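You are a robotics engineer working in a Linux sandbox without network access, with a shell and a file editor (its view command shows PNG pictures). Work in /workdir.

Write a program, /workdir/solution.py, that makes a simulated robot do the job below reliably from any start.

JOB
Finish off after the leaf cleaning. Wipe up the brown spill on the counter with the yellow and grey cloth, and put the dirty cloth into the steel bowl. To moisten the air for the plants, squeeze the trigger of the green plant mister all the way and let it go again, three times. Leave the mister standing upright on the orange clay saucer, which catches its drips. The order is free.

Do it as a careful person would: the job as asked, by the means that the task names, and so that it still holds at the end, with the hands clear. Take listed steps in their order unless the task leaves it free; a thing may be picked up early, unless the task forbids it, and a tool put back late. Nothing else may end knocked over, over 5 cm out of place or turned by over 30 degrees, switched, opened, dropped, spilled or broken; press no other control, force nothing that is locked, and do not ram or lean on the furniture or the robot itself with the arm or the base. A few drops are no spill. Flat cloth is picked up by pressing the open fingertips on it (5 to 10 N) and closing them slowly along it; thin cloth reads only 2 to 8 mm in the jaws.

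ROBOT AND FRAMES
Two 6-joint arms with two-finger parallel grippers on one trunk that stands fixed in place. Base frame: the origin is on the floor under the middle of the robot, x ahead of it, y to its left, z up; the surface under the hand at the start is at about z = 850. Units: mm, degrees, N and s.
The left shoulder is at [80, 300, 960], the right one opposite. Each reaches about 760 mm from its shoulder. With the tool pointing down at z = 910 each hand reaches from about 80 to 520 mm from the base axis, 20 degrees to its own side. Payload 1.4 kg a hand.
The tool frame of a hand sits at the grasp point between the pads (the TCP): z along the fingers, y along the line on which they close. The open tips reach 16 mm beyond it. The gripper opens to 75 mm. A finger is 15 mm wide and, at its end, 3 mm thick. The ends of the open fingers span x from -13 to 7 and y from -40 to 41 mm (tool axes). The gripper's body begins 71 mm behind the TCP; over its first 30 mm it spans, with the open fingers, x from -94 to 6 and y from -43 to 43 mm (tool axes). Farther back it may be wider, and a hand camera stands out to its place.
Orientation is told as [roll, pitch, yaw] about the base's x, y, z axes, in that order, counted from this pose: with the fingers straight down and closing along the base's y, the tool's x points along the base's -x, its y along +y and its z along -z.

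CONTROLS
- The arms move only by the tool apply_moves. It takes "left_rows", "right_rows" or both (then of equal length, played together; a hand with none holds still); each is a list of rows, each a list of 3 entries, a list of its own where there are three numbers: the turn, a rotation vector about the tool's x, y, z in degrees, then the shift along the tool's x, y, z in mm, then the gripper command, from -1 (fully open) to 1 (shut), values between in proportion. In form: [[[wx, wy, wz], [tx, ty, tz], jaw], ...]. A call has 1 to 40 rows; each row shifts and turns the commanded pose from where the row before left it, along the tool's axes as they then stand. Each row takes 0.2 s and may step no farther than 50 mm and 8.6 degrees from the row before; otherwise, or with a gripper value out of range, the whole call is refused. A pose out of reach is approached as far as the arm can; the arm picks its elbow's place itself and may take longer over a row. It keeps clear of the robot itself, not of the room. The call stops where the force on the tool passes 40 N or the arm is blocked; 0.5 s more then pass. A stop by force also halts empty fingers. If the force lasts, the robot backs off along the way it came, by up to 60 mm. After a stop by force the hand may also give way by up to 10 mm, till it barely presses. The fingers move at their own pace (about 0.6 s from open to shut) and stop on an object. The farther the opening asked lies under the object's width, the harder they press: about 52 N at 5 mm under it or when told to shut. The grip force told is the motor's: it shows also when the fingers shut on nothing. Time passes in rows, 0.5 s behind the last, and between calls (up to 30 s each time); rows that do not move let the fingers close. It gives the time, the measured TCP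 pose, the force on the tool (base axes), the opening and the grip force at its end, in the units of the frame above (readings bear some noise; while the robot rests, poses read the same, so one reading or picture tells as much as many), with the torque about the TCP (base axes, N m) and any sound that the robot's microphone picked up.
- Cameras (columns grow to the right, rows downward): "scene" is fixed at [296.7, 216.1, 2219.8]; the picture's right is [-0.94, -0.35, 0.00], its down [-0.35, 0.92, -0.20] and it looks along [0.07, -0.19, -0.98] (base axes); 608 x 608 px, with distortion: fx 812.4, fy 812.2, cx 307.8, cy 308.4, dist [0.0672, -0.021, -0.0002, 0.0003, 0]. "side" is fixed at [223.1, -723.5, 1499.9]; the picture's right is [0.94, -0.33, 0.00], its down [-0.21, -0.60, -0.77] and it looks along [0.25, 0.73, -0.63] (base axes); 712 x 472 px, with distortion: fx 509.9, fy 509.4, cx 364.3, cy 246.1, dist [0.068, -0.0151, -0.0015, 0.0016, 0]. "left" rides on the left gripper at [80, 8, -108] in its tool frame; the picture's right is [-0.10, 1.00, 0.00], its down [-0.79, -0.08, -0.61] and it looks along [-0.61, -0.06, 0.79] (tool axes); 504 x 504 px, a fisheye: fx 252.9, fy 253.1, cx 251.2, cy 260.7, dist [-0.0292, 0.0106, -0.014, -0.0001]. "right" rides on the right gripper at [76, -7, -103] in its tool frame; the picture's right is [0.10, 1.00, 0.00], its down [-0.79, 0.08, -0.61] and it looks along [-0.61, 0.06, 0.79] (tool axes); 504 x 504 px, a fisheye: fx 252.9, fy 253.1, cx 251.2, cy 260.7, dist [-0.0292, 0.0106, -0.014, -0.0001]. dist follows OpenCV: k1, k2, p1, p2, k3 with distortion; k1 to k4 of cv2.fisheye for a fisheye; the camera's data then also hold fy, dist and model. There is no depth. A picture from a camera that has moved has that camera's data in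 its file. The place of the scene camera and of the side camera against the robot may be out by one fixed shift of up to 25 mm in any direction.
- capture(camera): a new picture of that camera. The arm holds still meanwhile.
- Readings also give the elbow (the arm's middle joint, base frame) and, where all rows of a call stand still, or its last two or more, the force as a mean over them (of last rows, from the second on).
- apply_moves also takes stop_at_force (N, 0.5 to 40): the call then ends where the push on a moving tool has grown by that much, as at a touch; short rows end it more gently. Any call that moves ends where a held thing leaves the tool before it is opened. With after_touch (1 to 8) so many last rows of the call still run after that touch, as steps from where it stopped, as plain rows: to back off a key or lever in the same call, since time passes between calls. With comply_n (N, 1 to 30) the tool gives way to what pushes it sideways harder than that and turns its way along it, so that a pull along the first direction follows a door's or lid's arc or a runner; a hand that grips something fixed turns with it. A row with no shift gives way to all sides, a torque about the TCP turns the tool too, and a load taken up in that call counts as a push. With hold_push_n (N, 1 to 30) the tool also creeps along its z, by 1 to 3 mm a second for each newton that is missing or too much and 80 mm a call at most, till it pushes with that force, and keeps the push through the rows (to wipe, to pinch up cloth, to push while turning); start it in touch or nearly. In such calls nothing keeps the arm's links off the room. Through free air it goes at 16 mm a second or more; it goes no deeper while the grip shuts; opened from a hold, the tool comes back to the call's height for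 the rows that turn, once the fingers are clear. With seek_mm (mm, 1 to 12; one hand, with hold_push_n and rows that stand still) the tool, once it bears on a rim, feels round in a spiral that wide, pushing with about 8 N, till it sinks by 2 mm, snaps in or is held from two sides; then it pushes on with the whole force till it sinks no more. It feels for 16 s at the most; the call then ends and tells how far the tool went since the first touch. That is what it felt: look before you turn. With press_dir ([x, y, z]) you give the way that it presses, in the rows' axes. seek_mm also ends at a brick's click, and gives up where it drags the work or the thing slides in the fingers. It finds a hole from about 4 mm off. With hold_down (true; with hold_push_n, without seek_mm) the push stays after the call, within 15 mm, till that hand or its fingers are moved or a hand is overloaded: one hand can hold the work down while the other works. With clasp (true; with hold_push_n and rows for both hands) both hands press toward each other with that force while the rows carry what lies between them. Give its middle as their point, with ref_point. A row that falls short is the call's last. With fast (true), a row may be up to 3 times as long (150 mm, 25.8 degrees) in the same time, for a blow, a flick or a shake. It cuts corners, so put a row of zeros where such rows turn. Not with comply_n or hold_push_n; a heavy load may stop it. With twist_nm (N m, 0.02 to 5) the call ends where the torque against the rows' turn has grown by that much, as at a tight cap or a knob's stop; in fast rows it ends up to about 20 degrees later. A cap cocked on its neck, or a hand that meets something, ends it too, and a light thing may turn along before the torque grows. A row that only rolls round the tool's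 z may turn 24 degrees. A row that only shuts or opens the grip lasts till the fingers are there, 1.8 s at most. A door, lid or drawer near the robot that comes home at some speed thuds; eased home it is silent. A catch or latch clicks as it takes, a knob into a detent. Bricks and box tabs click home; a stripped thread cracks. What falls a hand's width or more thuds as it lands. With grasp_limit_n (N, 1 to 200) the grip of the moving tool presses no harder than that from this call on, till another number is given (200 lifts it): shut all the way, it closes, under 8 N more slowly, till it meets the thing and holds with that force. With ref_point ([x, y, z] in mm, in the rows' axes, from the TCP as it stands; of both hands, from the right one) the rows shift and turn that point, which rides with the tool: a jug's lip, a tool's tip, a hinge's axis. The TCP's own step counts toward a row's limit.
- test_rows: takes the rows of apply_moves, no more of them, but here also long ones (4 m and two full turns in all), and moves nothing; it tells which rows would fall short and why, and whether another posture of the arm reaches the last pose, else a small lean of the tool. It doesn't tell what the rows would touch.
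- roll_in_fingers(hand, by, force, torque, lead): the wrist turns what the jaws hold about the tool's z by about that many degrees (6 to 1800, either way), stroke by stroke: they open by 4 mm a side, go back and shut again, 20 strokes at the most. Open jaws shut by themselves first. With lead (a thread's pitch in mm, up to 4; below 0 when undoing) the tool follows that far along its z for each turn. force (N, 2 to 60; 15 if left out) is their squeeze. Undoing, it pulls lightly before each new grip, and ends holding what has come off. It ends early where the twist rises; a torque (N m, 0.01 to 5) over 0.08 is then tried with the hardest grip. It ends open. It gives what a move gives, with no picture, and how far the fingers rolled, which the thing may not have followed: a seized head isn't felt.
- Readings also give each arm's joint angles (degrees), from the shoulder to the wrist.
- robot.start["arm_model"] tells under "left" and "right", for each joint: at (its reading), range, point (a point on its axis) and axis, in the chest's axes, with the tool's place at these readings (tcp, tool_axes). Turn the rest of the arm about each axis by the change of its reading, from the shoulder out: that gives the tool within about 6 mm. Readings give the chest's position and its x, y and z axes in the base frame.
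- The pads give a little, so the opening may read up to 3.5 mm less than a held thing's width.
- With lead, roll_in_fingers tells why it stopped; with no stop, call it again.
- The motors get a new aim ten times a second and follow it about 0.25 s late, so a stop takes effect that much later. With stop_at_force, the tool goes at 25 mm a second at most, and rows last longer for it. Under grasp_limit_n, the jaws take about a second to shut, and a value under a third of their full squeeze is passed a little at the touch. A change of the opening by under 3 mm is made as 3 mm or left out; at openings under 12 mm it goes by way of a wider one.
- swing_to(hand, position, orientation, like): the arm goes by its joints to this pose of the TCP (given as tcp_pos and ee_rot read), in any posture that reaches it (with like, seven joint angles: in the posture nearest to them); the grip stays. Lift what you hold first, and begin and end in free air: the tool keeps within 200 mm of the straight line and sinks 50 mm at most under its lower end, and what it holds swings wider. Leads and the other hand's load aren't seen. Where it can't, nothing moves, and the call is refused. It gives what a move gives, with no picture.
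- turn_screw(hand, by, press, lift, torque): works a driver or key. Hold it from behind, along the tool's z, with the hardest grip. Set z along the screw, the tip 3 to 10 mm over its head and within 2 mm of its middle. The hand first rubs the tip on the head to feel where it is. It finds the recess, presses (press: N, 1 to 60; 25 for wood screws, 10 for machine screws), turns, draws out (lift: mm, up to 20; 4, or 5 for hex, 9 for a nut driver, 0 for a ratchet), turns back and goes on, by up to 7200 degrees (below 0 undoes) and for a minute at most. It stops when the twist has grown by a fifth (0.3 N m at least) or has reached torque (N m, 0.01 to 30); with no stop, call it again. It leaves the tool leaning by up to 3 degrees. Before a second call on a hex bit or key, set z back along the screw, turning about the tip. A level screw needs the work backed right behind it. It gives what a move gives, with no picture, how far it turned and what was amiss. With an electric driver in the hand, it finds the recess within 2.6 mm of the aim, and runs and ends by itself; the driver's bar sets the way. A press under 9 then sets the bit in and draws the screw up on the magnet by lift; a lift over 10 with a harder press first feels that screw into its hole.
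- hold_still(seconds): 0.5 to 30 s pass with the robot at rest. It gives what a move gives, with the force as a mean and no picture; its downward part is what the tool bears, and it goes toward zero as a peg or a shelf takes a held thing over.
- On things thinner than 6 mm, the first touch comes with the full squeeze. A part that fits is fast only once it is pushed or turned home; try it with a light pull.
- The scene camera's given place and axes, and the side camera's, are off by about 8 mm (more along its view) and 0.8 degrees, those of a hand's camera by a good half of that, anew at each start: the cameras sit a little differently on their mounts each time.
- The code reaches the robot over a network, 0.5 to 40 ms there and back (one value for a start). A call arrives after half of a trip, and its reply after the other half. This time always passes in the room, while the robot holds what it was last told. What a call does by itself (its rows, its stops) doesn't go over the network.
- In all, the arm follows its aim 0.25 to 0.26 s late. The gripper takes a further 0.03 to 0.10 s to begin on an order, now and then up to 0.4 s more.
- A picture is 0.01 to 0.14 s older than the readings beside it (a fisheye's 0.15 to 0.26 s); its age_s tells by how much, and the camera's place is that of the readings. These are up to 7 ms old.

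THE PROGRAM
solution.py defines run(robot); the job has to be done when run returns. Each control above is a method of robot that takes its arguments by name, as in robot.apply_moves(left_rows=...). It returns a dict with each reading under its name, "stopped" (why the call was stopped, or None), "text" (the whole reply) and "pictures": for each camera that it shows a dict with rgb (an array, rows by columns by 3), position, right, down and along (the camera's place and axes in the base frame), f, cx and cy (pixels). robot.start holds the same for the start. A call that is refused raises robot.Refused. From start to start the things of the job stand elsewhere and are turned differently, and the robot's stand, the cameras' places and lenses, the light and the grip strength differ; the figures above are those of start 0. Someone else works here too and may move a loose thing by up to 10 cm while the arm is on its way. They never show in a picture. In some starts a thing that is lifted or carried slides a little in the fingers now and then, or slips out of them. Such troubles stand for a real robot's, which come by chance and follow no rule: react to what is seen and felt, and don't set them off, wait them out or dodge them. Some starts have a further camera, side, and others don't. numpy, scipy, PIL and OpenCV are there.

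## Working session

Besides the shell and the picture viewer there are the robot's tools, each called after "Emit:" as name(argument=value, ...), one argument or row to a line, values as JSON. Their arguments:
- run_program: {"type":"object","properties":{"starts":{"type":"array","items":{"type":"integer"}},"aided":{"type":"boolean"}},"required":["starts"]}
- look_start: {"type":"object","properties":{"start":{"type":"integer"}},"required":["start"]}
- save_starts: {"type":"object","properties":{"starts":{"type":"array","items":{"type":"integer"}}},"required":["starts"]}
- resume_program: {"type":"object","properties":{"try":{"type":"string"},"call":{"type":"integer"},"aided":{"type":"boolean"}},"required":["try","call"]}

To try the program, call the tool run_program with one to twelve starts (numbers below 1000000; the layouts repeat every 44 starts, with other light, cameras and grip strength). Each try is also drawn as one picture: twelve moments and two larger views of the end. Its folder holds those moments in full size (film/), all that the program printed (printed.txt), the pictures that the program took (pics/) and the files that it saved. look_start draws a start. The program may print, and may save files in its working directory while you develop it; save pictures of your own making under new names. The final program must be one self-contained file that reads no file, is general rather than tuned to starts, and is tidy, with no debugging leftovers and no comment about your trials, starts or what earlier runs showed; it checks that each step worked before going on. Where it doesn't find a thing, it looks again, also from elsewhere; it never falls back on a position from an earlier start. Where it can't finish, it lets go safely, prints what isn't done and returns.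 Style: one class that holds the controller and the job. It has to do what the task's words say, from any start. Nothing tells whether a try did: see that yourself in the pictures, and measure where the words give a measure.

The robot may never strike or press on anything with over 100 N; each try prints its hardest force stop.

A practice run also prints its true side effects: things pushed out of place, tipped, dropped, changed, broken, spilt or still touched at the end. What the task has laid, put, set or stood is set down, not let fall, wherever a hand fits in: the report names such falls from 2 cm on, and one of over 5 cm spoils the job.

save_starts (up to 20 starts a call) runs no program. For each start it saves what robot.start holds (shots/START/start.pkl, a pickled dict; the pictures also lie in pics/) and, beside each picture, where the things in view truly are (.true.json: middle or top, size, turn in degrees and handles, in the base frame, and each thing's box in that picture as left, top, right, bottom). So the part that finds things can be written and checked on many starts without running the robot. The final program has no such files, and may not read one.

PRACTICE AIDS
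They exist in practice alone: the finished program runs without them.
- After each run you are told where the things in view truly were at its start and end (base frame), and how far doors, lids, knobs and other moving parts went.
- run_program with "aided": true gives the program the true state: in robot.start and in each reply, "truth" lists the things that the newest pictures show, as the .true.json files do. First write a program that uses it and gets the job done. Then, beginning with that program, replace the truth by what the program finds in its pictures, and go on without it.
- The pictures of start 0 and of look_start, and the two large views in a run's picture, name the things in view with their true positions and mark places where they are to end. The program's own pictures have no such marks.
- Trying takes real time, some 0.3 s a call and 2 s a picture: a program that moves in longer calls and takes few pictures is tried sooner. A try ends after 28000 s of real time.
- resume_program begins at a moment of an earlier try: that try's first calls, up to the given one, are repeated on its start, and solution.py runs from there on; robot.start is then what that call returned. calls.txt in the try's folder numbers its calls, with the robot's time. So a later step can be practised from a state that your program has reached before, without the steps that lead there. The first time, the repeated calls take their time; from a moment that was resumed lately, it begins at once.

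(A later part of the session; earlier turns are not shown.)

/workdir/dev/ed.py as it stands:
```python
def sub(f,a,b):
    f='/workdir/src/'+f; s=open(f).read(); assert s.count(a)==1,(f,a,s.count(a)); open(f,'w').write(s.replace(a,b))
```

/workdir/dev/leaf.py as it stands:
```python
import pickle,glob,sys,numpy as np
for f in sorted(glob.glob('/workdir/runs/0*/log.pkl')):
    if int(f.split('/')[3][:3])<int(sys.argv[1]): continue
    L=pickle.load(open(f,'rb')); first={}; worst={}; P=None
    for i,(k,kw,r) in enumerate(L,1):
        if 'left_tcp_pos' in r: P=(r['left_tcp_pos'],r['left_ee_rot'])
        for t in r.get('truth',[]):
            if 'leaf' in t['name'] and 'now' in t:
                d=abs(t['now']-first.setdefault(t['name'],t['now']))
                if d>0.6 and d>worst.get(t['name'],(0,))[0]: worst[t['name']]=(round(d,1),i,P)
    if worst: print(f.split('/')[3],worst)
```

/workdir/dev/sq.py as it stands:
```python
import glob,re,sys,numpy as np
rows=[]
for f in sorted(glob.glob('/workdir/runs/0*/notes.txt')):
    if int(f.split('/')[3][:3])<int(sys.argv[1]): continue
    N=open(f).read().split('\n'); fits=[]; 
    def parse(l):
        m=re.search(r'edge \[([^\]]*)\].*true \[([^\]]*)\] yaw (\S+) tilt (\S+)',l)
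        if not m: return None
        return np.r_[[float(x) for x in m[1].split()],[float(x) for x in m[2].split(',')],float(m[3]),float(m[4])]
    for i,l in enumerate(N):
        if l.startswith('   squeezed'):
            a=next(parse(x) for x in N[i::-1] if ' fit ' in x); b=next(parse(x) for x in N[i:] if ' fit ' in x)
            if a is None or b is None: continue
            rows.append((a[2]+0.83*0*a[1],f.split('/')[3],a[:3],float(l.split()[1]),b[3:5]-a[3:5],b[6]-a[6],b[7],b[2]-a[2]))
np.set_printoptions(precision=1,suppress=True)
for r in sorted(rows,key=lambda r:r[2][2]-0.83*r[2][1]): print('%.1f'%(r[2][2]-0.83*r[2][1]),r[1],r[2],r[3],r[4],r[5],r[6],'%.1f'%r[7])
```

Emit:
run_program(
  starts=[55,56,57,58,59,60,61,63],
  aided=true,
)

```text
start 55: the program ran to its end; ended at 199 s after 148 calls; force stops 0; side effects: none; picture: runs/023_start55/film.png
truly, at the start (base frame, mm): microfibre cloth middle [457.0, 90.0, 856.0], its own corners [[582.0, 12.0, 853.0], [598.0, 79.0, 858.0], [346.0, 29.0, 859.0], [323.0, 17.0, 854.0]], 57% lying open; steel mixing bowl middle [464.0, -286.0, 912.0], turned 88.0 degrees; trigger of the mister middle [660.0, -21.0, 1030.0], turned to -0.0 degrees (shut 0.0, open 20.0); plant mister middle [660.0, -60.0, 931.0], turned -90.0 degrees; plant saucer middle [811.0, -171.0, 864.0], turned 88.0 degrees; low leaf at the front right of the left plant middle [380.0, 509.0, 952.0], turned to 0.5 degrees (shut 0.0, open 55.0); mid-height leaf at the front of the middle plant middle [543.0, 351.0, 1011.0], turned to 0.0 degrees (shut 0.0, open 55.0); dark leaf of the left plant middle [501.0, 463.0, 1040.0], turned to 0.8 degrees (shut 0.0, open 55.0); mid-height leaf at the front right of the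 left pla middle [439.0, 531.0, 1027.0], turned to 0.0 degrees (shut 0.0, open 55.0); largest low leaf at the front of the middle plant middle [560.0, 386.0, 988.0], turned to 0.0 degrees (shut 0.0, open 55.0); high leaf at the front of the middle plant middle [569.0, 421.0, 1029.0], turned to 0.1 degrees (shut 0.0, open 55.0); wilted leaf middle [608.0, 320.0, 975.0], turned -90.0 degrees; smaller high leaf at the front of the left plant middle [386.0, 583.0, 1077.0], turned to 0.1 degrees (shut 0.0, open 55.0); second largest low leaf at the front of the middle middle [578.0, 413.0, 982.0], turned to -0.0 degrees (shut 0.0, open 55.0); stalk of the mid-height leaf at the front of the m middle [595.0, 379.0, 1003.0], turned to 0.1 degrees (shut 0.0, open -45.0); stalk of the largest low leaf at the front of the  middle [602.0, 388.0, 979.0], turned to 0.0 degrees (shut 0.0, open -45.0)
truly, at the end (base frame, mm): microfibre cloth middle [439.0, -280.0, 889.0], its own corners [[404.0, -323.0, 874.0], [415.0, -309.0, 859.0], [430.0, -233.0, 874.0], [420.0, -253.0, 857.0]], 16% lying open; steel mixing bowl middle [464.0, -286.0, 912.0], turned 88.0 degrees; trigger of the mister middle [804.0, -131.0, 1038.0], turned to -0.0 degrees (shut 0.0, open 20.0); plant mister middle [805.0, -171.0, 939.0], turned -89.0 degrees; plant saucer middle [811.0, -171.0, 864.0], turned 88.0 degrees; low leaf at the front right of the left plant middle [380.0, 509.0, 952.0], turned to 0.5 degrees (shut 0.0, open 55.0); dark leaf of the left plant middle [501.0, 463.0, 1040.0], turned to 0.8 degrees (shut 0.0, open 55.0); smaller high leaf at the front of the left plant middle [386.0, 583.0, 1077.0], turned to 0.1 degrees (shut 0.0, open 55.0); mid-height leaf at the front of the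 middle plant middle [543.0, 351.0, 1011.0], turned to 0.0 degrees (shut 0.0, open 55.0); largest low leaf at the front of the middle plant middle [560.0, 386.0, 988.0], turned to 0.0 degrees (shut 0.0, open 55.0); high leaf at the front of the middle plant middle [569.0, 421.0, 1029.0], turned to 0.1 degrees (shut 0.0, open 55.0); second largest low leaf at the front of the middle middle [578.0, 413.0, 982.0], turned to -0.0 degrees (shut 0.0, open 55.0); stalk of the mid-height leaf at the front of the m middle [595.0, 379.0, 1003.0], turned to 0.1 degrees (shut 0.0, open -45.0); wilted leaf middle [608.0, 320.0, 975.0], turned -90.0 degrees; stalk of the high leaf at the front of the middle  middle [609.0, 404.0, 1004.0], turned to 0.0 degrees (shut 0.0, open -45.0); stalk of the largest low leaf at the front of the  middle [602.0, 388.0, 979.0], turned to 0.0 degrees (shut 0.0, open -45.0)
truly, parts that move: trigger of the mister turns from 0 (shut) to 20 (open) degrees: -0 at the start, -0 to 20 on the way, -0 at the end; low leaf at the front right of the left plant turns from 0 (shut) to 55 (open) degrees: 0.5 at the start, 0.5 to 0.5 on the way, 0.5 at the end; mid-height leaf at the front of the middle plant turns from 0 (shut) to 55 (open) degrees: 0 at the start, 0 to 0 on the way, 0 at the end; dark leaf of the left plant turns from 0 (shut) to 55 (open) degrees: 0.8 at the start, 0.8 to 0.8 on the way, 0.8 at the end; mid-height leaf at the front right of the left pla turns from 0 (shut) to 55 (open) degrees: 0 at the start, 0 to 0 on the way, 0 at the end; largest low leaf at the front of the middle plant turns from 0 (shut) to 55 (open) degrees: 0 at the start, 0 to 0 on the way, 0 at the end; high leaf at the front of the middle plant turns from 0 (shut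) to 55 (open) degrees: 0.1 at the start, 0.1 to 0.1 on the way, 0.1 at the end; smaller high leaf at the front of the left plant turns from 0 (shut) to 55 (open) degrees: 0.1 at the start, 0.1 to 0.1 on the way, 0.1 at the end
calls 148 t 198.5 cpu 19 clicks 3 stops [(133, 'stopped in row 9 (right hand):')] reach [] heard []

start 56: the program ran to its end; ended at 218 s after 160 calls; force stops 0; side effects: none; picture: runs/023_start56/film.png
truly, at the start (base frame, mm): microfibre cloth middle [457.0, 90.0, 856.0], its own corners [[582.0, 12.0, 853.0], [598.0, 79.0, 858.0], [346.0, 29.0, 859.0], [323.0, 17.0, 854.0]], 57% lying open; steel mixing bowl middle [450.0, -320.0, 912.0], turned -90.0 degrees; trigger of the mister middle [660.0, -21.0, 1030.0], turned to -0.0 degrees (shut 0.0, open 20.0); plant mister middle [660.0, -60.0, 931.0], turned -90.0 degrees; plant saucer middle [812.0, -182.0, 864.0], turned 7.0 degrees; low leaf at the front right of the left plant middle [380.0, 509.0, 952.0], turned to 0.5 degrees (shut 0.0, open 55.0); mid-height leaf at the front of the middle plant middle [543.0, 351.0, 1011.0], turned to 0.0 degrees (shut 0.0, open 55.0); dark leaf of the left plant middle [501.0, 463.0, 1040.0], turned to 0.8 degrees (shut 0.0, open 55.0); mid-height leaf at the front right of the left pla middle [439.0, 531.0, 1027.0], turned to 0.0 degrees (shut 0.0, open 55.0); largest low leaf at the front of the middle plant middle [560.0, 386.0, 988.0], turned to 0.0 degrees (shut 0.0, open 55.0); high leaf at the front of the middle plant middle [569.0, 421.0, 1029.0], turned to 0.1 degrees (shut 0.0, open 55.0); wilted leaf middle [608.0, 320.0, 975.0], turned -90.0 degrees; smaller high leaf at the front of the left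 plant middle [386.0, 583.0, 1077.0], turned to 0.1 degrees (shut 0.0, open 55.0); second largest low leaf at the front of the middle middle [578.0, 413.0, 982.0], turned to -0.0 degrees (shut 0.0, open 55.0); stalk of the mid-height leaf at the front of the m middle [595.0, 379.0, 1003.0], turned to 0.1 degrees (shut 0.0, open -45.0); stalk of the largest low leaf at the front of the  middle [602.0, 388.0, 979.0], turned to 0.0 degrees (shut 0.0, open -45.0)
truly, at the end (base frame, mm): microfibre cloth middle [436.0, -317.0, 886.0], its own corners [[398.0, -347.0, 861.0], [408.0, -333.0, 859.0], [418.0, -244.0, 899.0], [384.0, -276.0, 884.0]], 19% lying open; steel mixing bowl middle [450.0, -320.0, 912.0], turned -90.0 degrees; trigger of the mister middle [792.0, -142.0, 1038.0], turned to -0.0 degrees (shut 0.0, open 20.0); plant mister middle [809.0, -178.0, 939.0], turned -66.0 degrees; plant saucer middle [812.0, -182.0, 864.0], turned 7.0 degrees; low leaf at the front right of the left plant middle [380.0, 509.0, 952.0], turned to 0.5 degrees (shut 0.0, open 55.0); dark leaf of the left plant middle [501.0, 463.0, 1040.0], turned to 0.8 degrees (shut 0.0, open 55.0); mid-height leaf at the front right of the left pla middle [439.0, 531.0, 1027.0], turned to 0.0 degrees (shut 0.0, open 55.0); smaller high leaf at the front of the left plant middle [386.0, 583.0, 1077.0], turned to 0.1 degrees (shut 0.0, open 55.0); mid-height leaf at the front of the middle plant middle [543.0, 351.0, 1011.0], turned to 0.0 degrees (shut 0.0, open 55.0); largest low leaf at the front of the middle plant middle [560.0, 386.0, 988.0], turned to 0.0 degrees (shut 0.0, open 55.0); high leaf at the front of the middle plant middle [569.0, 421.0, 1029.0], turned to 0.1 degrees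 (shut 0.0, open 55.0); larger high leaf at the front of the left plant middle [472.0, 588.0, 1076.0], turned to 0.3 degrees (shut 0.0, open 55.0); second largest low leaf at the front of the middle middle [578.0, 413.0, 982.0], turned to -0.0 degrees (shut 0.0, open 55.0); stalk of the mid-height leaf at the front of the m middle [595.0, 379.0, 1003.0], turned to 0.1 degrees (shut 0.0, open -45.0); wilted leaf middle [608.0, 320.0, 975.0], turned -90.0 degrees
truly, parts that move: trigger of the mister turns from 0 (shut) to 20 (open) degrees: -0 at the start, -0 to 20 on the way, -0 at the end; low leaf at the front right of the left plant turns from 0 (shut) to 55 (open) degrees: 0.5 at the start, 0.5 to 0.5 on the way, 0.5 at the end; mid-height leaf at the front of the middle plant turns from 0 (shut) to 55 (open) degrees: 0 at the start, 0 to 0 on the way, 0 at the end; dark leaf of the left plant turns from 0 (shut) to 55 (open) degrees: 0.8 at the start, 0.8 to 0.8 on the way, 0.8 at the end; mid-height leaf at the front right of the left pla turns from 0 (shut) to 55 (open) degrees: 0 at the start, 0 to 0 on the way, 0 at the end; largest low leaf at the front of the middle plant turns from 0 (shut) to 55 (open) degrees: 0 at the start, 0 to 0 on the way, 0 at the end; high leaf at the front of the middle plant turns from 0 (shut) to 55 (open) degrees: 0.1 at the start, 0.1 to 0.1 on the way, 0.1 at the end; smaller high leaf at the front of the left plant turns from 0 (shut) to 55 (open) degrees: 0.1 at the start, 0.1 to 0.1 on the way, 0.1 at the end
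calls 160 t 216.9 cpu 20 clicks 3 stops [] reach [] heard []

start 57: the program ran to its end; ended at 199 s after 150 calls; force stops 0; side effects: none; picture: runs/023_start57/film.png
truly, at the start (base frame, mm): microfibre cloth middle [457.0, 140.0, 856.0], its own corners [[582.0, 62.0, 853.0], [598.0, 129.0, 858.0], [346.0, 79.0, 859.0], [323.0, 67.0, 854.0]], 57% lying open; steel mixing bowl middle [453.0, -245.0, 912.0], turned 2.0 degrees; trigger of the mister middle [660.0, 29.0, 1030.0], turned to -0.0 degrees (shut 0.0, open 20.0); plant mister middle [660.0, -10.0, 931.0], turned -90.0 degrees; plant saucer middle [723.0, -169.0, 864.0], turned -134.0 degrees; mid-height leaf at the front of the middle plant middle [543.0, 401.0, 1011.0], turned to 0.0 degrees (shut 0.0, open 55.0); low leaf at the front right of the left plant middle [380.0, 559.0, 952.0], turned to 0.5 degrees (shut 0.0, open 55.0); dark leaf of the left plant middle [501.0, 513.0, 1040.0], turned to 0.8 degrees (shut 0.0, open 55.0); largest low leaf at the front of the middle plant middle [560.0, 436.0, 988.0], turned to 0.0 degrees (shut 0.0, open 55.0); wilted leaf middle [608.0, 370.0, 975.0], turned -90.0 degrees; mid-height leaf at the front right of the left pla middle [439.0, 581.0, 1027.0], turned to 0.0 degrees (shut 0.0, open 55.0); high leaf at the front of the middle plant middle [569.0, 471.0, 1029.0], turned to 0.1 degrees (shut 0.0, open 55.0); stalk of the mid-height leaf at the front of the m middle [595.0, 429.0, 1003.0], turned to 0.1 degrees (shut 0.0, open -45.0); second largest low leaf at the front of the middle middle [578.0, 463.0, 982.0], turned to -0.0 degrees (shut 0.0, open 55.0); mid-height leaf at the front right of the middle p middle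 [624.0, 360.0, 1004.0], turned to 0.3 degrees (shut 0.0, open 55.0); long leaf of the back plant middle [630.0, 230.0, 1054.0], turned to 0.4 degrees (shut 0.0, open 55.0)
truly, at the end (base frame, mm): microfibre cloth middle [424.0, -249.0, 888.0], its own corners [[427.0, -311.0, 877.0], [414.0, -289.0, 871.0], [395.0, -201.0, 876.0], [395.0, -214.0, 870.0]], 17% lying open; steel mixing bowl middle [453.0, -245.0, 912.0], turned 2.0 degrees; trigger of the mister middle [723.0, -133.0, 1038.0], turned to -0.0 degrees (shut 0.0, open 20.0); plant mister middle [713.0, -171.0, 939.0], turned -104.0 degrees; plant saucer middle [723.0, -169.0, 864.0], turned -134.0 degrees; low leaf at the front right of the left plant middle [380.0, 559.0, 952.0], turned to 0.5 degrees (shut 0.0, open 55.0); dark leaf of the left plant middle [501.0, 513.0, 1040.0], turned to 0.8 degrees (shut 0.0, open 55.0); mid-height leaf at the front of the middle plant middle [543.0, 401.0, 1011.0], turned to 0.0 degrees (shut 0.0, open 55.0); mid-height leaf at the front right of the left pla middle [439.0, 581.0, 1027.0], turned to 0.0 degrees (shut 0.0, open 55.0); smaller high leaf at the front of the left plant middle [386.0, 633.0, 1077.0], turned to 0.1 degrees (shut 0.0, open 55.0); largest low leaf at the front of the middle plant middle [560.0, 436.0, 988.0], turned to 0.0 degrees (shut 0.0, open 55.0); high leaf at the front of the middle plant middle [569.0, 471.0, 1029.0], turned to 0.1 degrees (shut 0.0, open 55.0); second largest low leaf at the front of the middle middle [578.0, 463.0, 982.0], turned to -0.0 degrees (shut 0.0, open 55.0); wilted leaf middle [608.0, 370.0, 975.0], turned -90.0 degrees; stalk of the mid-height leaf at the front of the m middle [595.0, 429.0, 1003.0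], turned to 0.1 degrees (shut 0.0, open -45.0); stalk of the low leaf at the front right of the le middle [472.0, 614.0, 985.0], turned to 0.2 degrees (shut 0.0, open -45.0)
truly, parts that move: trigger of the mister turns from 0 (shut) to 20 (open) degrees: -0 at the start, -0 to 20 on the way, -0 at the end; mid-height leaf at the front of the middle plant turns from 0 (shut) to 55 (open) degrees: 0 at the start, 0 to 0 on the way, 0 at the end; low leaf at the front right of the left plant turns from 0 (shut) to 55 (open) degrees: 0.5 at the start, 0.5 to 0.5 on the way, 0.5 at the end; dark leaf of the left plant turns from 0 (shut) to 55 (open) degrees: 0.8 at the start, 0.8 to 0.8 on the way, 0.8 at the end; largest low leaf at the front of the middle plant turns from 0 (shut) to 55 (open) degrees: 0 at the start, 0 to 0 on the way, 0 at the end; mid-height leaf at the front right of the left pla turns from 0 (shut) to 55 (open) degrees: 0 at the start, 0 to 0 on the way, 0 at the end; high leaf at the front of the middle plant turns from 0 (shut) to 55 (open) degrees: 0.1 at the start, 0.1 to 0.1 on the way, 0.1 at the end; stalk of the mid-height leaf at the front of the m turns from 0 (shut) to -45 (open) degrees: 0.1 at the start, 0.1 to 0.1 on the way, 0.1 at the end
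calls 150 t 198.5 cpu 19 clicks 3 stops [] reach [] heard []

start 58: the program ran to its end; ended at 219 s after 172 calls; force stops 0; side effects: none; picture: runs/023_start58/film.png
truly, at the start (base frame, mm): microfibre cloth middle [457.0, 190.0, 856.0], its own corners [[582.0, 112.0, 853.0], [598.0, 179.0, 858.0], [346.0, 129.0, 859.0], [323.0, 117.0, 854.0]], 57% lying open; steel mixing bowl middle [402.0, -201.0, 912.0], turned 95.0 degrees; trigger of the mister middle [660.0, 79.0, 1030.0], turned to -0.0 degrees (shut 0.0, open 20.0); plant mister middle [660.0, 40.0, 931.0], turned -90.0 degrees; plant saucer middle [655.0, -154.0, 864.0], turned 15.0 degrees; mid-height leaf at the front of the middle plant middle [543.0, 451.0, 1011.0], turned to 0.0 degrees (shut 0.0, open 55.0); wilted leaf middle [608.0, 420.0, 975.0], turned -90.0 degrees; largest low leaf at the front of the middle plant middle [560.0, 486.0, 988.0], turned to 0.0 degrees (shut 0.0, open 55.0); mid-height leaf at the front right of the middle p middle [624.0, 410.0, 1004.0], turned to 0.3 degrees (shut 0.0, open 55.0); long leaf of the back plant middle [630.0, 280.0, 1054.0], turned to 0.4 degrees (shut 0.0, open 55.0); stalk of the mid-height leaf at the front of the m middle [595.0, 479.0, 1003.0], turned to 0.1 degrees (shut 0.0, open -45.0); stalk of the largest low leaf at the front of the  middle [602.0, 488.0, 979.0], turned to 0.0 degrees (shut 0.0, open -45.0); second largest low leaf at the front of the middle middle [578.0, 513.0, 982.0], turned to -0.0 degrees (shut 0.0, open 55.0); smallest low leaf at the front of the middle plant middle [621.0, 470.0, 984.0], turned to 0.0 degrees (shut 0.0, open 55.0); stalk of the mid-height leaf at the front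 right of middle [635.0, 451.0, 989.0], turned to 0.0 degrees (shut 0.0, open -45.0); stalk of the smallest low leaf at the front of the middle [631.0, 478.0, 973.0], turned to -0.0 degrees (shut 0.0, open 45.0)
truly, at the end (base frame, mm): microfibre cloth middle [378.0, -194.0, 886.0], its own corners [[348.0, -225.0, 862.0], [354.0, -221.0, 864.0], [334.0, -186.0, 873.0], [349.0, -178.0, 865.0]], 17% lying open; steel mixing bowl middle [402.0, -201.0, 912.0], turned 95.0 degrees; trigger of the mister middle [658.0, -111.0, 1038.0], turned to -0.0 degrees (shut 0.0, open 20.0); plant mister middle [647.0, -149.0, 939.0], turned -106.0 degrees; plant saucer middle [655.0, -154.0, 864.0], turned 15.0 degrees; mid-height leaf at the front of the middle plant middle [543.0, 451.0, 1011.0], turned to 0.0 degrees (shut 0.0, open 55.0); dark leaf of the left plant middle [501.0, 563.0, 1040.0], turned to 0.8 degrees (shut 0.0, open 55.0); low leaf at the front right of the left plant middle [380.0, 609.0, 952.0], turned to 0.5 degrees (shut 0.0, open 55.0); mid-height leaf at the front right of the left pla middle [439.0, 631.0, 1027.0], turned to 0.0 degrees (shut 0.0, open 55.0); wilted leaf middle [608.0, 420.0, 975.0], turned -90.0 degrees; high leaf at the front of the middle plant middle [569.0, 521.0, 1029.0], turned to 0.1 degrees (shut 0.0, open 55.0); mid-height leaf at the front right of the middle p middle [624.0, 410.0, 1004.0], turned to 0.3 degrees (shut 0.0, open 55.0); smaller high leaf at the front of the left plant middle [386.0, 683.0, 1077.0], turned to 0.1 degrees (shut 0.0, open 55.0); long leaf of the back plant middle [630.0, 280.0, 1054.0], turned to 0.4 degrees (shut 0.0, open 55.0); high leaf at the front right of the middle plant middle [635.0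, 455.0, 1031.0], turned to 0.0 degrees (shut 0.0, open 55.0); high leaf at the front left of the middle plant middle [622.0, 510.0, 1027.0], turned to 0.0 degrees (shut 0.0, open 55.0)
truly, parts that move: trigger of the mister turns from 0 (shut) to 20 (open) degrees: -0 at the start, -0 to 20 on the way, -0 at the end; mid-height leaf at the front of the middle plant turns from 0 (shut) to 55 (open) degrees: 0 at the start, 0 to 0 on the way, 0 at the end; largest low leaf at the front of the middle plant turns from 0 (shut) to 55 (open) degrees: 0 at the start, 0 to 0 on the way, 0 at the end; mid-height leaf at the front right of the middle p turns from 0 (shut) to 55 (open) degrees: 0.3 at the start, 0.3 to 0.3 on the way, 0.3 at the end; long leaf of the back plant turns from 0 (shut) to 55 (open) degrees: 0.4 at the start, 0.4 to 0.4 on the way, 0.4 at the end; stalk of the mid-height leaf at the front of the m turns from 0 (shut) to -45 (open) degrees: 0.1 at the start, 0.1 to 0.1 on the way, 0.1 at the end; stalk of the largest low leaf at the front of the  turns from 0 (shut) to -45 (open) degrees: 0 at the start, 0 to 0 on the way, 0 at the end; second largest low leaf at the front of the middle turns from 0 (shut) to 55 (open) degrees: -0 at the start, -0 to -0 on the way, -0 at the end
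calls 172 t 218.7 cpu 20 clicks 3 stops [] reach [] heard []

start 59: the program ran to its end; ended at 190 s after 146 calls; force stops 0; side effects: none; picture: runs/023_start59/film.png
truly, at the start (base frame, mm): microfibre cloth middle [457.0, 90.0, 856.0], its own corners [[582.0, 12.0, 853.0], [598.0, 79.0, 858.0], [346.0, 29.0, 859.0], [323.0, 17.0, 854.0]], 57% lying open; steel mixing bowl middle [462.0, -311.0, 912.0], turned 86.0 degrees; trigger of the mister middle [660.0, -21.0, 1030.0], turned to -0.0 degrees (shut 0.0, open 20.0); plant mister middle [660.0, -60.0, 931.0], turned -90.0 degrees; plant saucer middle [819.0, -245.0, 864.0], turned 41.0 degrees; low leaf at the front right of the left plant middle [380.0, 509.0, 952.0], turned to 0.5 degrees (shut 0.0, open 55.0); mid-height leaf at the front of the middle plant middle [543.0, 351.0, 1011.0], turned to 0.0 degrees (shut 0.0, open 55.0); dark leaf of the left plant middle [501.0, 463.0, 1040.0], turned to 0.8 degrees (shut 0.0, open 55.0); mid-height leaf at the front right of the left pla middle [439.0, 531.0, 1027.0], turned to 0.0 degrees (shut 0.0, open 55.0); largest low leaf at the front of the middle plant middle [560.0, 386.0, 988.0], turned to 0.0 degrees (shut 0.0, open 55.0); high leaf at the front of the middle plant middle [569.0, 421.0, 1029.0], turned to 0.1 degrees (shut 0.0, open 55.0); wilted leaf middle [608.0, 320.0, 975.0], turned -90.0 degrees; smaller high leaf at the front of the left plant middle [386.0, 583.0, 1077.0], turned to 0.1 degrees (shut 0.0, open 55.0); second largest low leaf at the front of the middle middle [578.0, 413.0, 982.0], turned to -0.0 degrees (shut 0.0, open 55.0); stalk of the mid-height leaf at the front of the m middle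 [595.0, 379.0, 1003.0], turned to 0.1 degrees (shut 0.0, open -45.0); stalk of the largest low leaf at the front of the  middle [602.0, 388.0, 979.0], turned to 0.0 degrees (shut 0.0, open -45.0)
truly, at the end (base frame, mm): microfibre cloth middle [448.0, -311.0, 885.0], its own corners [[503.0, -295.0, 857.0], [458.0, -377.0, 870.0], [400.0, -263.0, 909.0], [419.0, -261.0, 870.0]], 19% lying open; steel mixing bowl middle [462.0, -311.0, 912.0], turned 86.0 degrees; trigger of the mister middle [811.0, -201.0, 1038.0], turned to -0.0 degrees (shut 0.0, open 20.0); plant mister middle [816.0, -240.0, 939.0], turned -82.0 degrees; plant saucer middle [819.0, -245.0, 864.0], turned 42.0 degrees; low leaf at the front right of the left plant middle [380.0, 509.0, 952.0], turned to 0.5 degrees (shut 0.0, open 55.0); mid-height leaf at the front right of the left pla middle [439.0, 531.0, 1027.0], turned to 0.0 degrees (shut 0.0, open 55.0); dark leaf of the left plant middle [501.0, 463.0, 1040.0], turned to 0.8 degrees (shut 0.0, open 55.0); smaller high leaf at the front of the left plant middle [386.0, 583.0, 1077.0], turned to 0.1 degrees (shut 0.0, open 55.0); mid-height leaf at the front of the middle plant middle [543.0, 351.0, 1011.0], turned to 0.0 degrees (shut 0.0, open 55.0); high leaf at the front of the middle plant middle [569.0, 421.0, 1029.0], turned to 0.1 degrees (shut 0.0, open 55.0); stalk of the smaller high leaf at the front of the middle [476.0, 593.0, 1037.0], turned to 0.1 degrees (shut 0.0, open -45.0); stalk of the mid-height leaf at the front of the m middle [595.0, 379.0, 1003.0], turned to 0.1 degrees (shut 0.0, open -45.0); wilted leaf middle [608.0, 320.0, 975.0], turned -90.0 degrees; stalk of the high leaf at the front of the middle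  middle [609.0, 404.0, 1004.0], turned to 0.0 degrees (shut 0.0, open -45.0); stalk of the largest low leaf at the front of the  middle [602.0, 388.0, 979.0], turned to 0.0 degrees (shut 0.0, open -45.0)
truly, parts that move: trigger of the mister turns from 0 (shut) to 20 (open) degrees: -0 at the start, -0 to 20 on the way, -0 at the end; low leaf at the front right of the left plant turns from 0 (shut) to 55 (open) degrees: 0.5 at the start, 0.5 to 0.5 on the way, 0.5 at the end; mid-height leaf at the front of the middle plant turns from 0 (shut) to 55 (open) degrees: 0 at the start, 0 to 0 on the way, 0 at the end; dark leaf of the left plant turns from 0 (shut) to 55 (open) degrees: 0.8 at the start, 0.8 to 0.8 on the way, 0.8 at the end; mid-height leaf at the front right of the left pla turns from 0 (shut) to 55 (open) degrees: 0 at the start, 0 to 0 on the way, 0 at the end; largest low leaf at the front of the middle plant turns from 0 (shut) to 55 (open) degrees: 0 at the start, 0 to 0 on the way, 0 at the end; high leaf at the front of the middle plant turns from 0 (shut) to 55 (open) degrees: 0.1 at the start, 0.1 to 0.1 on the way, 0.1 at the end; smaller high leaf at the front of the left plant turns from 0 (shut) to 55 (open) degrees: 0.1 at the start, 0.1 to 0.1 on the way, 0.1 at the end
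calls 146 t 189.6 cpu 19 clicks 3 stops [] reach [] heard []

start 60: the program ran to its end; ended at 192 s after 152 calls; force stops 0; side effects: none; picture: runs/023_start60/film.png
truly, at the start (base frame, mm): microfibre cloth middle [457.0, 190.0, 856.0], its own corners [[582.0, 112.0, 853.0], [598.0, 179.0, 858.0], [346.0, 129.0, 859.0], [323.0, 117.0, 854.0]], 57% lying open; steel mixing bowl middle [425.0, -195.0, 912.0], turned -4.0 degrees; trigger of the mister middle [660.0, 79.0, 1030.0], turned to -0.0 degrees (shut 0.0, open 20.0); plant mister middle [660.0, 40.0, 931.0], turned -90.0 degrees; plant saucer middle [797.0, -94.0, 864.0], turned 81.0 degrees; mid-height leaf at the front of the middle plant middle [543.0, 451.0, 1011.0], turned to 0.0 degrees (shut 0.0, open 55.0); wilted leaf middle [608.0, 420.0, 975.0], turned -90.0 degrees; largest low leaf at the front of the middle plant middle [560.0, 486.0, 988.0], turned to 0.0 degrees (shut 0.0, open 55.0); mid-height leaf at the front right of the middle p middle [624.0, 410.0, 1004.0], turned to 0.3 degrees (shut 0.0, open 55.0); long leaf of the back plant middle [630.0, 280.0, 1054.0], turned to 0.4 degrees (shut 0.0, open 55.0); stalk of the mid-height leaf at the front of the m middle [595.0, 479.0, 1003.0], turned to 0.1 degrees (shut 0.0, open -45.0); stalk of the largest low leaf at the front of the  middle [602.0, 488.0, 979.0], turned to 0.0 degrees (shut 0.0, open -45.0); second largest low leaf at the front of the middle middle [578.0, 513.0, 982.0], turned to -0.0 degrees (shut 0.0, open 55.0); smallest low leaf at the front of the middle plant middle [621.0, 470.0, 984.0], turned to 0.0 degrees (shut 0.0, open 55.0); stalk of the mid-height leaf at the front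 right of middle [635.0, 451.0, 989.0], turned to 0.0 degrees (shut 0.0, open -45.0); stalk of the smallest low leaf at the front of the middle [631.0, 478.0, 973.0], turned to -0.0 degrees (shut 0.0, open 45.0)
truly, at the end (base frame, mm): microfibre cloth middle [410.0, -193.0, 886.0], its own corners [[388.0, -194.0, 857.0], [410.0, -248.0, 858.0], [341.0, -190.0, 895.0], [378.0, -175.0, 857.0]], 17% lying open; steel mixing bowl middle [425.0, -195.0, 912.0], turned -5.0 degrees; trigger of the mister middle [773.0, -59.0, 1038.0], turned to -0.0 degrees (shut 0.0, open 20.0); plant mister middle [789.0, -95.0, 939.0], turned -66.0 degrees; plant saucer middle [797.0, -94.0, 864.0], turned 81.0 degrees; mid-height leaf at the front of the middle plant middle [543.0, 451.0, 1011.0], turned to 0.0 degrees (shut 0.0, open 55.0); dark leaf of the left plant middle [501.0, 563.0, 1040.0], turned to 0.8 degrees (shut 0.0, open 55.0); low leaf at the front right of the left plant middle [380.0, 609.0, 952.0], turned to 0.5 degrees (shut 0.0, open 55.0); mid-height leaf at the front right of the left pla middle [439.0, 631.0, 1027.0], turned to 0.0 degrees (shut 0.0, open 55.0); high leaf at the front of the middle plant middle [569.0, 521.0, 1029.0], turned to 0.1 degrees (shut 0.0, open 55.0); wilted leaf middle [608.0, 420.0, 975.0], turned -90.0 degrees; smaller high leaf at the front of the left plant middle [386.0, 683.0, 1077.0], turned to 0.1 degrees (shut 0.0, open 55.0); mid-height leaf at the front right of the middle p middle [624.0, 410.0, 1004.0], turned to 0.3 degrees (shut 0.0, open 55.0); long leaf of the back plant middle [630.0, 280.0, 1054.0], turned to 0.4 degrees (shut 0.0, open 55.0); high leaf at the front right of the middle plant middle [635.0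, 455.0, 1031.0], turned to 0.0 degrees (shut 0.0, open 55.0); high leaf at the front left of the middle plant middle [622.0, 510.0, 1027.0], turned to 0.0 degrees (shut 0.0, open 55.0)
truly, parts that move: trigger of the mister turns from 0 (shut) to 20 (open) degrees: -0 at the start, -0 to 20 on the way, -0 at the end; mid-height leaf at the front of the middle plant turns from 0 (shut) to 55 (open) degrees: 0 at the start, 0 to 0 on the way, 0 at the end; largest low leaf at the front of the middle plant turns from 0 (shut) to 55 (open) degrees: 0 at the start, 0 to 0 on the way, 0 at the end; mid-height leaf at the front right of the middle p turns from 0 (shut) to 55 (open) degrees: 0.3 at the start, 0.3 to 0.3 on the way, 0.3 at the end; long leaf of the back plant turns from 0 (shut) to 55 (open) degrees: 0.4 at the start, 0.4 to 0.4 on the way, 0.4 at the end; stalk of the mid-height leaf at the front of the m turns from 0 (shut) to -45 (open) degrees: 0.1 at the start, 0.1 to 0.1 on the way, 0.1 at the end; stalk of the largest low leaf at the front of the  turns from 0 (shut) to -45 (open) degrees: 0 at the start, 0 to 0 on the way, 0 at the end; second largest low leaf at the front of the middle turns from 0 (shut) to 55 (open) degrees: -0 at the start, -0 to -0 on the way, -0 at the end
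calls 152 t 191.2 cpu 16 clicks 3 stops [] reach [] heard []

start 61: the program ran to its end; ended at 200 s after 156 calls; force stops 0; side effects: none; picture: runs/023_start61/film.png
truly, at the start (base frame, mm): microfibre cloth middle [457.0, 190.0, 856.0], its own corners [[582.0, 112.0, 853.0], [598.0, 179.0, 858.0], [346.0, 129.0, 859.0], [323.0, 117.0, 854.0]], 57% lying open; steel mixing bowl middle [423.0, -198.0, 912.0], turned -90.0 degrees; trigger of the mister middle [660.0, 79.0, 1030.0], turned to -0.0 degrees (shut 0.0, open 20.0); plant mister middle [660.0, 40.0, 931.0], turned -90.0 degrees; plant saucer middle [788.0, -163.0, 864.0], turned 65.0 degrees; mid-height leaf at the front of the middle plant middle [543.0, 451.0, 1011.0], turned to 0.0 degrees (shut 0.0, open 55.0); wilted leaf middle [608.0, 420.0, 975.0], turned -90.0 degrees; largest low leaf at the front of the middle plant middle [560.0, 486.0, 988.0], turned to 0.0 degrees (shut 0.0, open 55.0); mid-height leaf at the front right of the middle p middle [624.0, 410.0, 1004.0], turned to 0.3 degrees (shut 0.0, open 55.0); long leaf of the back plant middle [630.0, 280.0, 1054.0], turned to 0.4 degrees (shut 0.0, open 55.0); stalk of the mid-height leaf at the front of the m middle [595.0, 479.0, 1003.0], turned to 0.1 degrees (shut 0.0, open -45.0); stalk of the largest low leaf at the front of the  middle [602.0, 488.0, 979.0], turned to 0.0 degrees (shut 0.0, open -45.0); second largest low leaf at the front of the middle middle [578.0, 513.0, 982.0], turned to -0.0 degrees (shut 0.0, open 55.0); smallest low leaf at the front of the middle plant middle [621.0, 470.0, 984.0], turned to 0.0 degrees (shut 0.0, open 55.0); stalk of the mid-height leaf at the front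 right of middle [635.0, 451.0, 989.0], turned to 0.0 degrees (shut 0.0, open -45.0); stalk of the smallest low leaf at the front of the middle [631.0, 478.0, 973.0], turned to -0.0 degrees (shut 0.0, open 45.0)
truly, at the end (base frame, mm): microfibre cloth middle [414.0, -199.0, 884.0], its own corners [[409.0, -239.0, 857.0], [379.0, -229.0, 863.0], [369.0, -159.0, 871.0], [366.0, -171.0, 866.0]], 18% lying open; steel mixing bowl middle [423.0, -198.0, 912.0], turned -90.0 degrees; trigger of the mister middle [784.0, -123.0, 1038.0], turned to -0.0 degrees (shut 0.0, open 20.0); plant mister middle [787.0, -162.0, 939.0], turned -86.0 degrees; plant saucer middle [788.0, -163.0, 864.0], turned 65.0 degrees; mid-height leaf at the front of the middle plant middle [543.0, 451.0, 1011.0], turned to 0.0 degrees (shut 0.0, open 55.0); dark leaf of the left plant middle [501.0, 563.0, 1040.0], turned to 0.8 degrees (shut 0.0, open 55.0); low leaf at the front right of the left plant middle [380.0, 609.0, 952.0], turned to 0.5 degrees (shut 0.0, open 55.0); mid-height leaf at the front right of the left pla middle [439.0, 631.0, 1027.0], turned to 0.0 degrees (shut 0.0, open 55.0); wilted leaf middle [608.0, 420.0, 975.0], turned -90.0 degrees; high leaf at the front of the middle plant middle [569.0, 521.0, 1029.0], turned to 0.1 degrees (shut 0.0, open 55.0); stalk of the mid-height leaf at the front of the m middle [595.0, 479.0, 1003.0], turned to 0.1 degrees (shut 0.0, open -45.0); second largest low leaf at the front of the middle middle [578.0, 513.0, 982.0], turned to -0.0 degrees (shut 0.0, open 55.0); mid-height leaf at the front right of the middle p middle [624.0, 410.0, 1004.0], turned to 0.3 degrees (shut 0.0, open 55.0); smaller high leaf at the front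 of the left plant middle [386.0, 683.0, 1077.0], turned to 0.1 degrees (shut 0.0, open 55.0); long leaf of the back plant middle [630.0, 280.0, 1054.0], turned to 0.4 degrees (shut 0.0, open 55.0)
truly, parts that move: trigger of the mister turns from 0 (shut) to 20 (open) degrees: -0 at the start, -0 to 20 on the way, -0 at the end; mid-height leaf at the front of the middle plant turns from 0 (shut) to 55 (open) degrees: 0 at the start, 0 to 0 on the way, 0 at the end; largest low leaf at the front of the middle plant turns from 0 (shut) to 55 (open) degrees: 0 at the start, 0 to 0 on the way, 0 at the end; mid-height leaf at the front right of the middle p turns from 0 (shut) to 55 (open) degrees: 0.3 at the start, 0.3 to 0.3 on the way, 0.3 at the end; long leaf of the back plant turns from 0 (shut) to 55 (open) degrees: 0.4 at the start, 0.4 to 0.4 on the way, 0.4 at the end; stalk of the mid-height leaf at the front of the m turns from 0 (shut) to -45 (open) degrees: 0.1 at the start, 0.1 to 0.1 on the way, 0.1 at the end; stalk of the largest low leaf at the front of the  turns from 0 (shut) to -45 (open) degrees: 0 at the start, 0 to 0 on the way, 0 at the end; second largest low leaf at the front of the middle turns from 0 (shut) to 55 (open) degrees: -0 at the start, -0 to -0 on the way, -0 at the end
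calls 156 t 199.5 cpu 16 clicks 3 stops [] reach [] heard []

start 63: the program ran to its end; ended at 199 s after 149 calls; force stops 0; side effects: none; picture: runs/023_start63/film.png
truly, at the start (base frame, mm): microfibre cloth middle [457.0, 190.0, 856.0], its own corners [[582.0, 112.0, 853.0], [598.0, 179.0, 858.0], [346.0, 129.0, 859.0], [323.0, 117.0, 854.0]], 57% lying open; steel mixing bowl middle [450.0, -220.0, 912.0], turned -90.0 degrees; trigger of the mister middle [660.0, 79.0, 1030.0], turned to -0.0 degrees (shut 0.0, open 20.0); plant mister middle [660.0, 40.0, 931.0], turned -90.0 degrees; plant saucer middle [773.0, -150.0, 864.0], turned -107.0 degrees; mid-height leaf at the front of the middle plant middle [543.0, 451.0, 1011.0], turned to 0.0 degrees (shut 0.0, open 55.0); wilted leaf middle [608.0, 420.0, 975.0], turned -90.0 degrees; largest low leaf at the front of the middle plant middle [560.0, 486.0, 988.0], turned to 0.0 degrees (shut 0.0, open 55.0); long leaf of the back plant middle [630.0, 280.0, 1054.0], turned to 0.4 degrees (shut 0.0, open 55.0); dark leaf of the left plant middle [501.0, 563.0, 1040.0], turned to 0.8 degrees (shut 0.0, open 55.0); low leaf at the front right of the left plant middle [380.0, 609.0, 952.0], turned to 0.5 degrees (shut 0.0, open 55.0); mid-height leaf at the front right of the middle p middle [624.0, 410.0, 1004.0], turned to 0.3 degrees (shut 0.0, open 55.0); stalk of the mid-height leaf at the front of the m middle [595.0, 479.0, 1003.0], turned to 0.1 degrees (shut 0.0, open -45.0); high leaf at the front of the middle plant middle [569.0, 521.0, 1029.0], turned to 0.1 degrees (shut 0.0, open 55.0); second largest low leaf at the front of the middle middle [578.0, 513.0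, 982.0], turned to -0.0 degrees (shut 0.0, open 55.0); stalk of the largest low leaf at the front of the  middle [602.0, 488.0, 979.0], turned to 0.0 degrees (shut 0.0, open -45.0)
truly, at the end (base frame, mm): microfibre cloth middle [435.0, -224.0, 887.0], its own corners [[401.0, -277.0, 880.0], [447.0, -276.0, 862.0], [406.0, -159.0, 882.0], [399.0, -194.0, 861.0]], 17% lying open; steel mixing bowl middle [450.0, -220.0, 912.0], turned -90.0 degrees; trigger of the mister middle [763.0, -116.0, 1038.0], turned to -0.0 degrees (shut 0.0, open 20.0); plant mister middle [769.0, -154.0, 939.0], turned -81.0 degrees; plant saucer middle [773.0, -150.0, 864.0], turned -107.0 degrees; mid-height leaf at the front of the middle plant middle [543.0, 451.0, 1011.0], turned to 0.0 degrees (shut 0.0, open 55.0); dark leaf of the left plant middle [501.0, 563.0, 1040.0], turned to 0.8 degrees (shut 0.0, open 55.0); mid-height leaf at the front right of the left pla middle [439.0, 631.0, 1027.0], turned to 0.0 degrees (shut 0.0, open 55.0); high leaf at the front of the middle plant middle [569.0, 521.0, 1029.0], turned to 0.1 degrees (shut 0.0, open 55.0); wilted leaf middle [608.0, 420.0, 975.0], turned -90.0 degrees; stalk of the mid-height leaf at the front of the m middle [595.0, 479.0, 1003.0], turned to 0.1 degrees (shut 0.0, open -45.0); second largest low leaf at the front of the middle middle [578.0, 513.0, 982.0], turned to -0.0 degrees (shut 0.0, open 55.0); smaller high leaf at the front of the left plant middle [386.0, 683.0, 1077.0], turned to 0.1 degrees (shut 0.0, open 55.0); mid-height leaf at the front right of the middle p middle [624.0, 410.0, 1004.0], turned to 0.3 degrees (shut 0.0, open 55.0); long leaf of the back plant middle [630.0, 280.0, 1054.0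], turned to 0.4 degrees (shut 0.0, open 55.0); stalk of the largest low leaf at the front of the  middle [602.0, 488.0, 979.0], turned to 0.0 degrees (shut 0.0, open -45.0)
truly, parts that move: trigger of the mister turns from 0 (shut) to 20 (open) degrees: -0 at the start, -0 to 20 on the way, -0 at the end; mid-height leaf at the front of the middle plant turns from 0 (shut) to 55 (open) degrees: 0 at the start, 0 to 0 on the way, 0 at the end; largest low leaf at the front of the middle plant turns from 0 (shut) to 55 (open) degrees: 0 at the start, 0 to 0 on the way, 0 at the end; long leaf of the back plant turns from 0 (shut) to 55 (open) degrees: 0.4 at the start, 0.4 to 0.4 on the way, 0.4 at the end; dark leaf of the left plant turns from 0 (shut) to 55 (open) degrees: 0.8 at the start, 0.8 to 0.8 on the way, 0.8 at the end; low leaf at the front right of the left plant turns from 0 (shut) to 55 (open) degrees: 0.5 at the start, 0.5 to 0.5 on the way, 0.5 at the end; mid-height leaf at the front right of the middle p turns from 0 (shut) to 55 (open) degrees: 0.3 at the start, 0.3 to 0.3 on the way, 0.3 at the end; stalk of the mid-height leaf at the front of the m turns from 0 (shut) to -45 (open) degrees: 0.1 at the start, 0.1 to 0.1 on the way, 0.1 at the end
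calls 149 t 198.4 cpu 19 clicks 3 stops [] reach [] heard []
```

```bash
cd /workdir; cp -r src dev/src_ctx6b; python dev/sm.py 023; python dev/sq.py 23 | awk '{print $1,$2,$(NF-6),$(NF-5),$(NF-4),$(NF-3),$(NF-2),$(NF-1)}' | tr '\n' ';'; echo; python dev/lg.py 023_start55 128 137; grep -h spill_left runs/023*/notes.txt | tr '\n' ' '
```

```text
023_start55 calls 148 approaches 2 lifts 1 pinches 2
   #133 pinch_cloth stopped in row 9 (right hand): the held thing left the tool; the commanded pose is now the measured one
023_start56 calls 160 approaches 2 lifts 1 pinches 2
023_start57 calls 150 approaches 2 lifts 1 pinches 2
023_start58 calls 172 approaches 3 lifts 1 pinches 2
023_start59 calls 146 approaches 2 lifts 1 pinches 2
023_start60 calls 152 approaches 2 lifts 1 pinches 2
023_start61 calls 156 approaches 2 lifts 1 pinches 2
023_start63 calls 149 approaches 2 lifts 1 pinches 2
170.1 023_start60 170.3] 50.5 [0. 6.] 0.0 0.0;170.1 023_start61 169.9] 50.8 [0. 4.] 1.0 0.0;170.7 023_start60 171.1] 51.0 [0. 4.] 1.0 0.0;170.9 023_start55 171.4] 50.5 [1. 2.] 0.0 0.0;171.0 023_start59 51.3 [ 2. -2.] 2.0 0.0;171.1 023_start63 171.1] 50.9 [0. 4.] 1.0 0.0;171.6 023_start61 171.6] 51.1 [1. 1.] 0.0 0.0;171.7 023_start63 171.9] 51.2 [0. 4.] 2.0 0.0;171.7 023_start58 170.5] 50.3 [0. 7.] 0.0 1.0;171.9 023_start56 171.7] 50.7 [1. 5.] 0.0 0.0;171.9 023_start59 51.3 [ 3. -3.] 1.0 0.0;172.0 023_start55 172.2] 51.1 [0. 3.] 0.0 0.0;172.2 023_start61 171.1] 50.8 [1. 4.] -1.0 0.0;172.2 023_start55 173.2] 51.1 [2. 3.] 0.0 0.0;173.2 023_start60 ] 51.3 [2. 4.] 1.0 0.0;173.2 023_start57 173.1] 51.3 [-1. 0.] 5.0 0.0;173.4 023_start56 51.5 [ 0. -2.] 6.0 0.0;173.4 023_start58 173.6] 51.5 [-2. 5.] 3.0 0.0;173.5 023_start59 171.4] 50.9 [0. 1.] 1.0 0.0;173.6 023_start63 173.4] 51.5 [0. 2.] 1.0 0.0;173.6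 023_start58 ] 51.5 [2. 2.] 1.0 0.0;173.9 023_start57 173.9] 51.0 [0. 3.] 0.0 0.0;174.6 023_start57 173.2] 51.7 [0. 4.] 0.0 0.0;174.6 023_start56 51.7 [ 3. -2.] 0.0 0.0;
128 capture {'camera': 'right'} ([805.0, -171.0, 939.0], 0)
129 r 4 sum [30.2 14.2 51. ] pos [445.3, 52.8, 890.3] [0.9, -29.1, 82.0] F [6.7, 3.8, 1.4] op 75.0 elb [225.0, -165.9, 1140.0]
130 r 1 sum [ -8.1  -1.2 -13.3] pos [445.4, 53.3, 902.9] [-0.1, -30.3, 82.6] F [10.3, 6.4, 2.2] op 75.0 elb [221.1, -169.0, 1146.0]
131 r 8 sum [34.   6.  40.2] pos [441.7, 49.4, 875.7] [0.7, -29.1, 82.1] F [-4.8, -3.6, 2.2] op 75.0 elb [222.0, -167.9, 1144.0]
132 r 2 sum [10.2  4.1  8.5] pos [442.0, 48.6, 874.2] [1.0, -28.9, 81.8] F [-1.8, -1.7, 7.1] op 75.0 elb [224.1, -167.9, 1143.1]
133 r 14 sum [0. 0. 0.] pos [445.7, 53.6, 878.8] [0.6, -30.4, 82.4] F [1.6, 1.1, 0.8] op 17.6 elb [223.9, -166.9, 1141.9]
     stopped in row 9 (right hand): the held thing left the tool; the commanded pose is now the measured one
134 r 6 sum [32.1 11.5 23.6] pos [444.5, 53.7, 873.9] [-0.1, -30.0, 82.6] F [4.8, 2.9, 7.3] op 17.6 elb [223.0, -166.8, 1143.2]
135 r 14 sum [0. 0. 0.] pos [444.7, 53.3, 873.5] [-0.1, -29.9, 82.7] F [2.5, 1.9, 8.3] op 10.7 elb [223.0, -166.8, 1143.2]
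136 r 7 sum [-51.8 -10.6 -63.9] pos [445.5, 50.3, 915.7] [-0.1, -28.9, 82.5] F [-6.3, -5.3, -3.6] op 10.7 elb [222.2, -167.9, 1144.0]
137 r 12 sum [-186.1    0.4 -151.8] pos [444.1, 55.2, 1151.6] [5.1, -73.0, 77.6] F [0.3, 2.0, -0.6] op 10.5 elb [159.0, -243.0, 1207.2]
#113 spill_left -> (0.0 0.0) #127 spill_left -> (0.0 187.5) #118 spill_left -> (0.0 0.0) #135 spill_left -> (0.0 0.0) #114 spill_left -> (0.0 0.0) #119 spill_left -> (0.0 0.0) #123 spill_left -> (0.0 0.0) #116 spill_left -> (0.0 0.0) 
```

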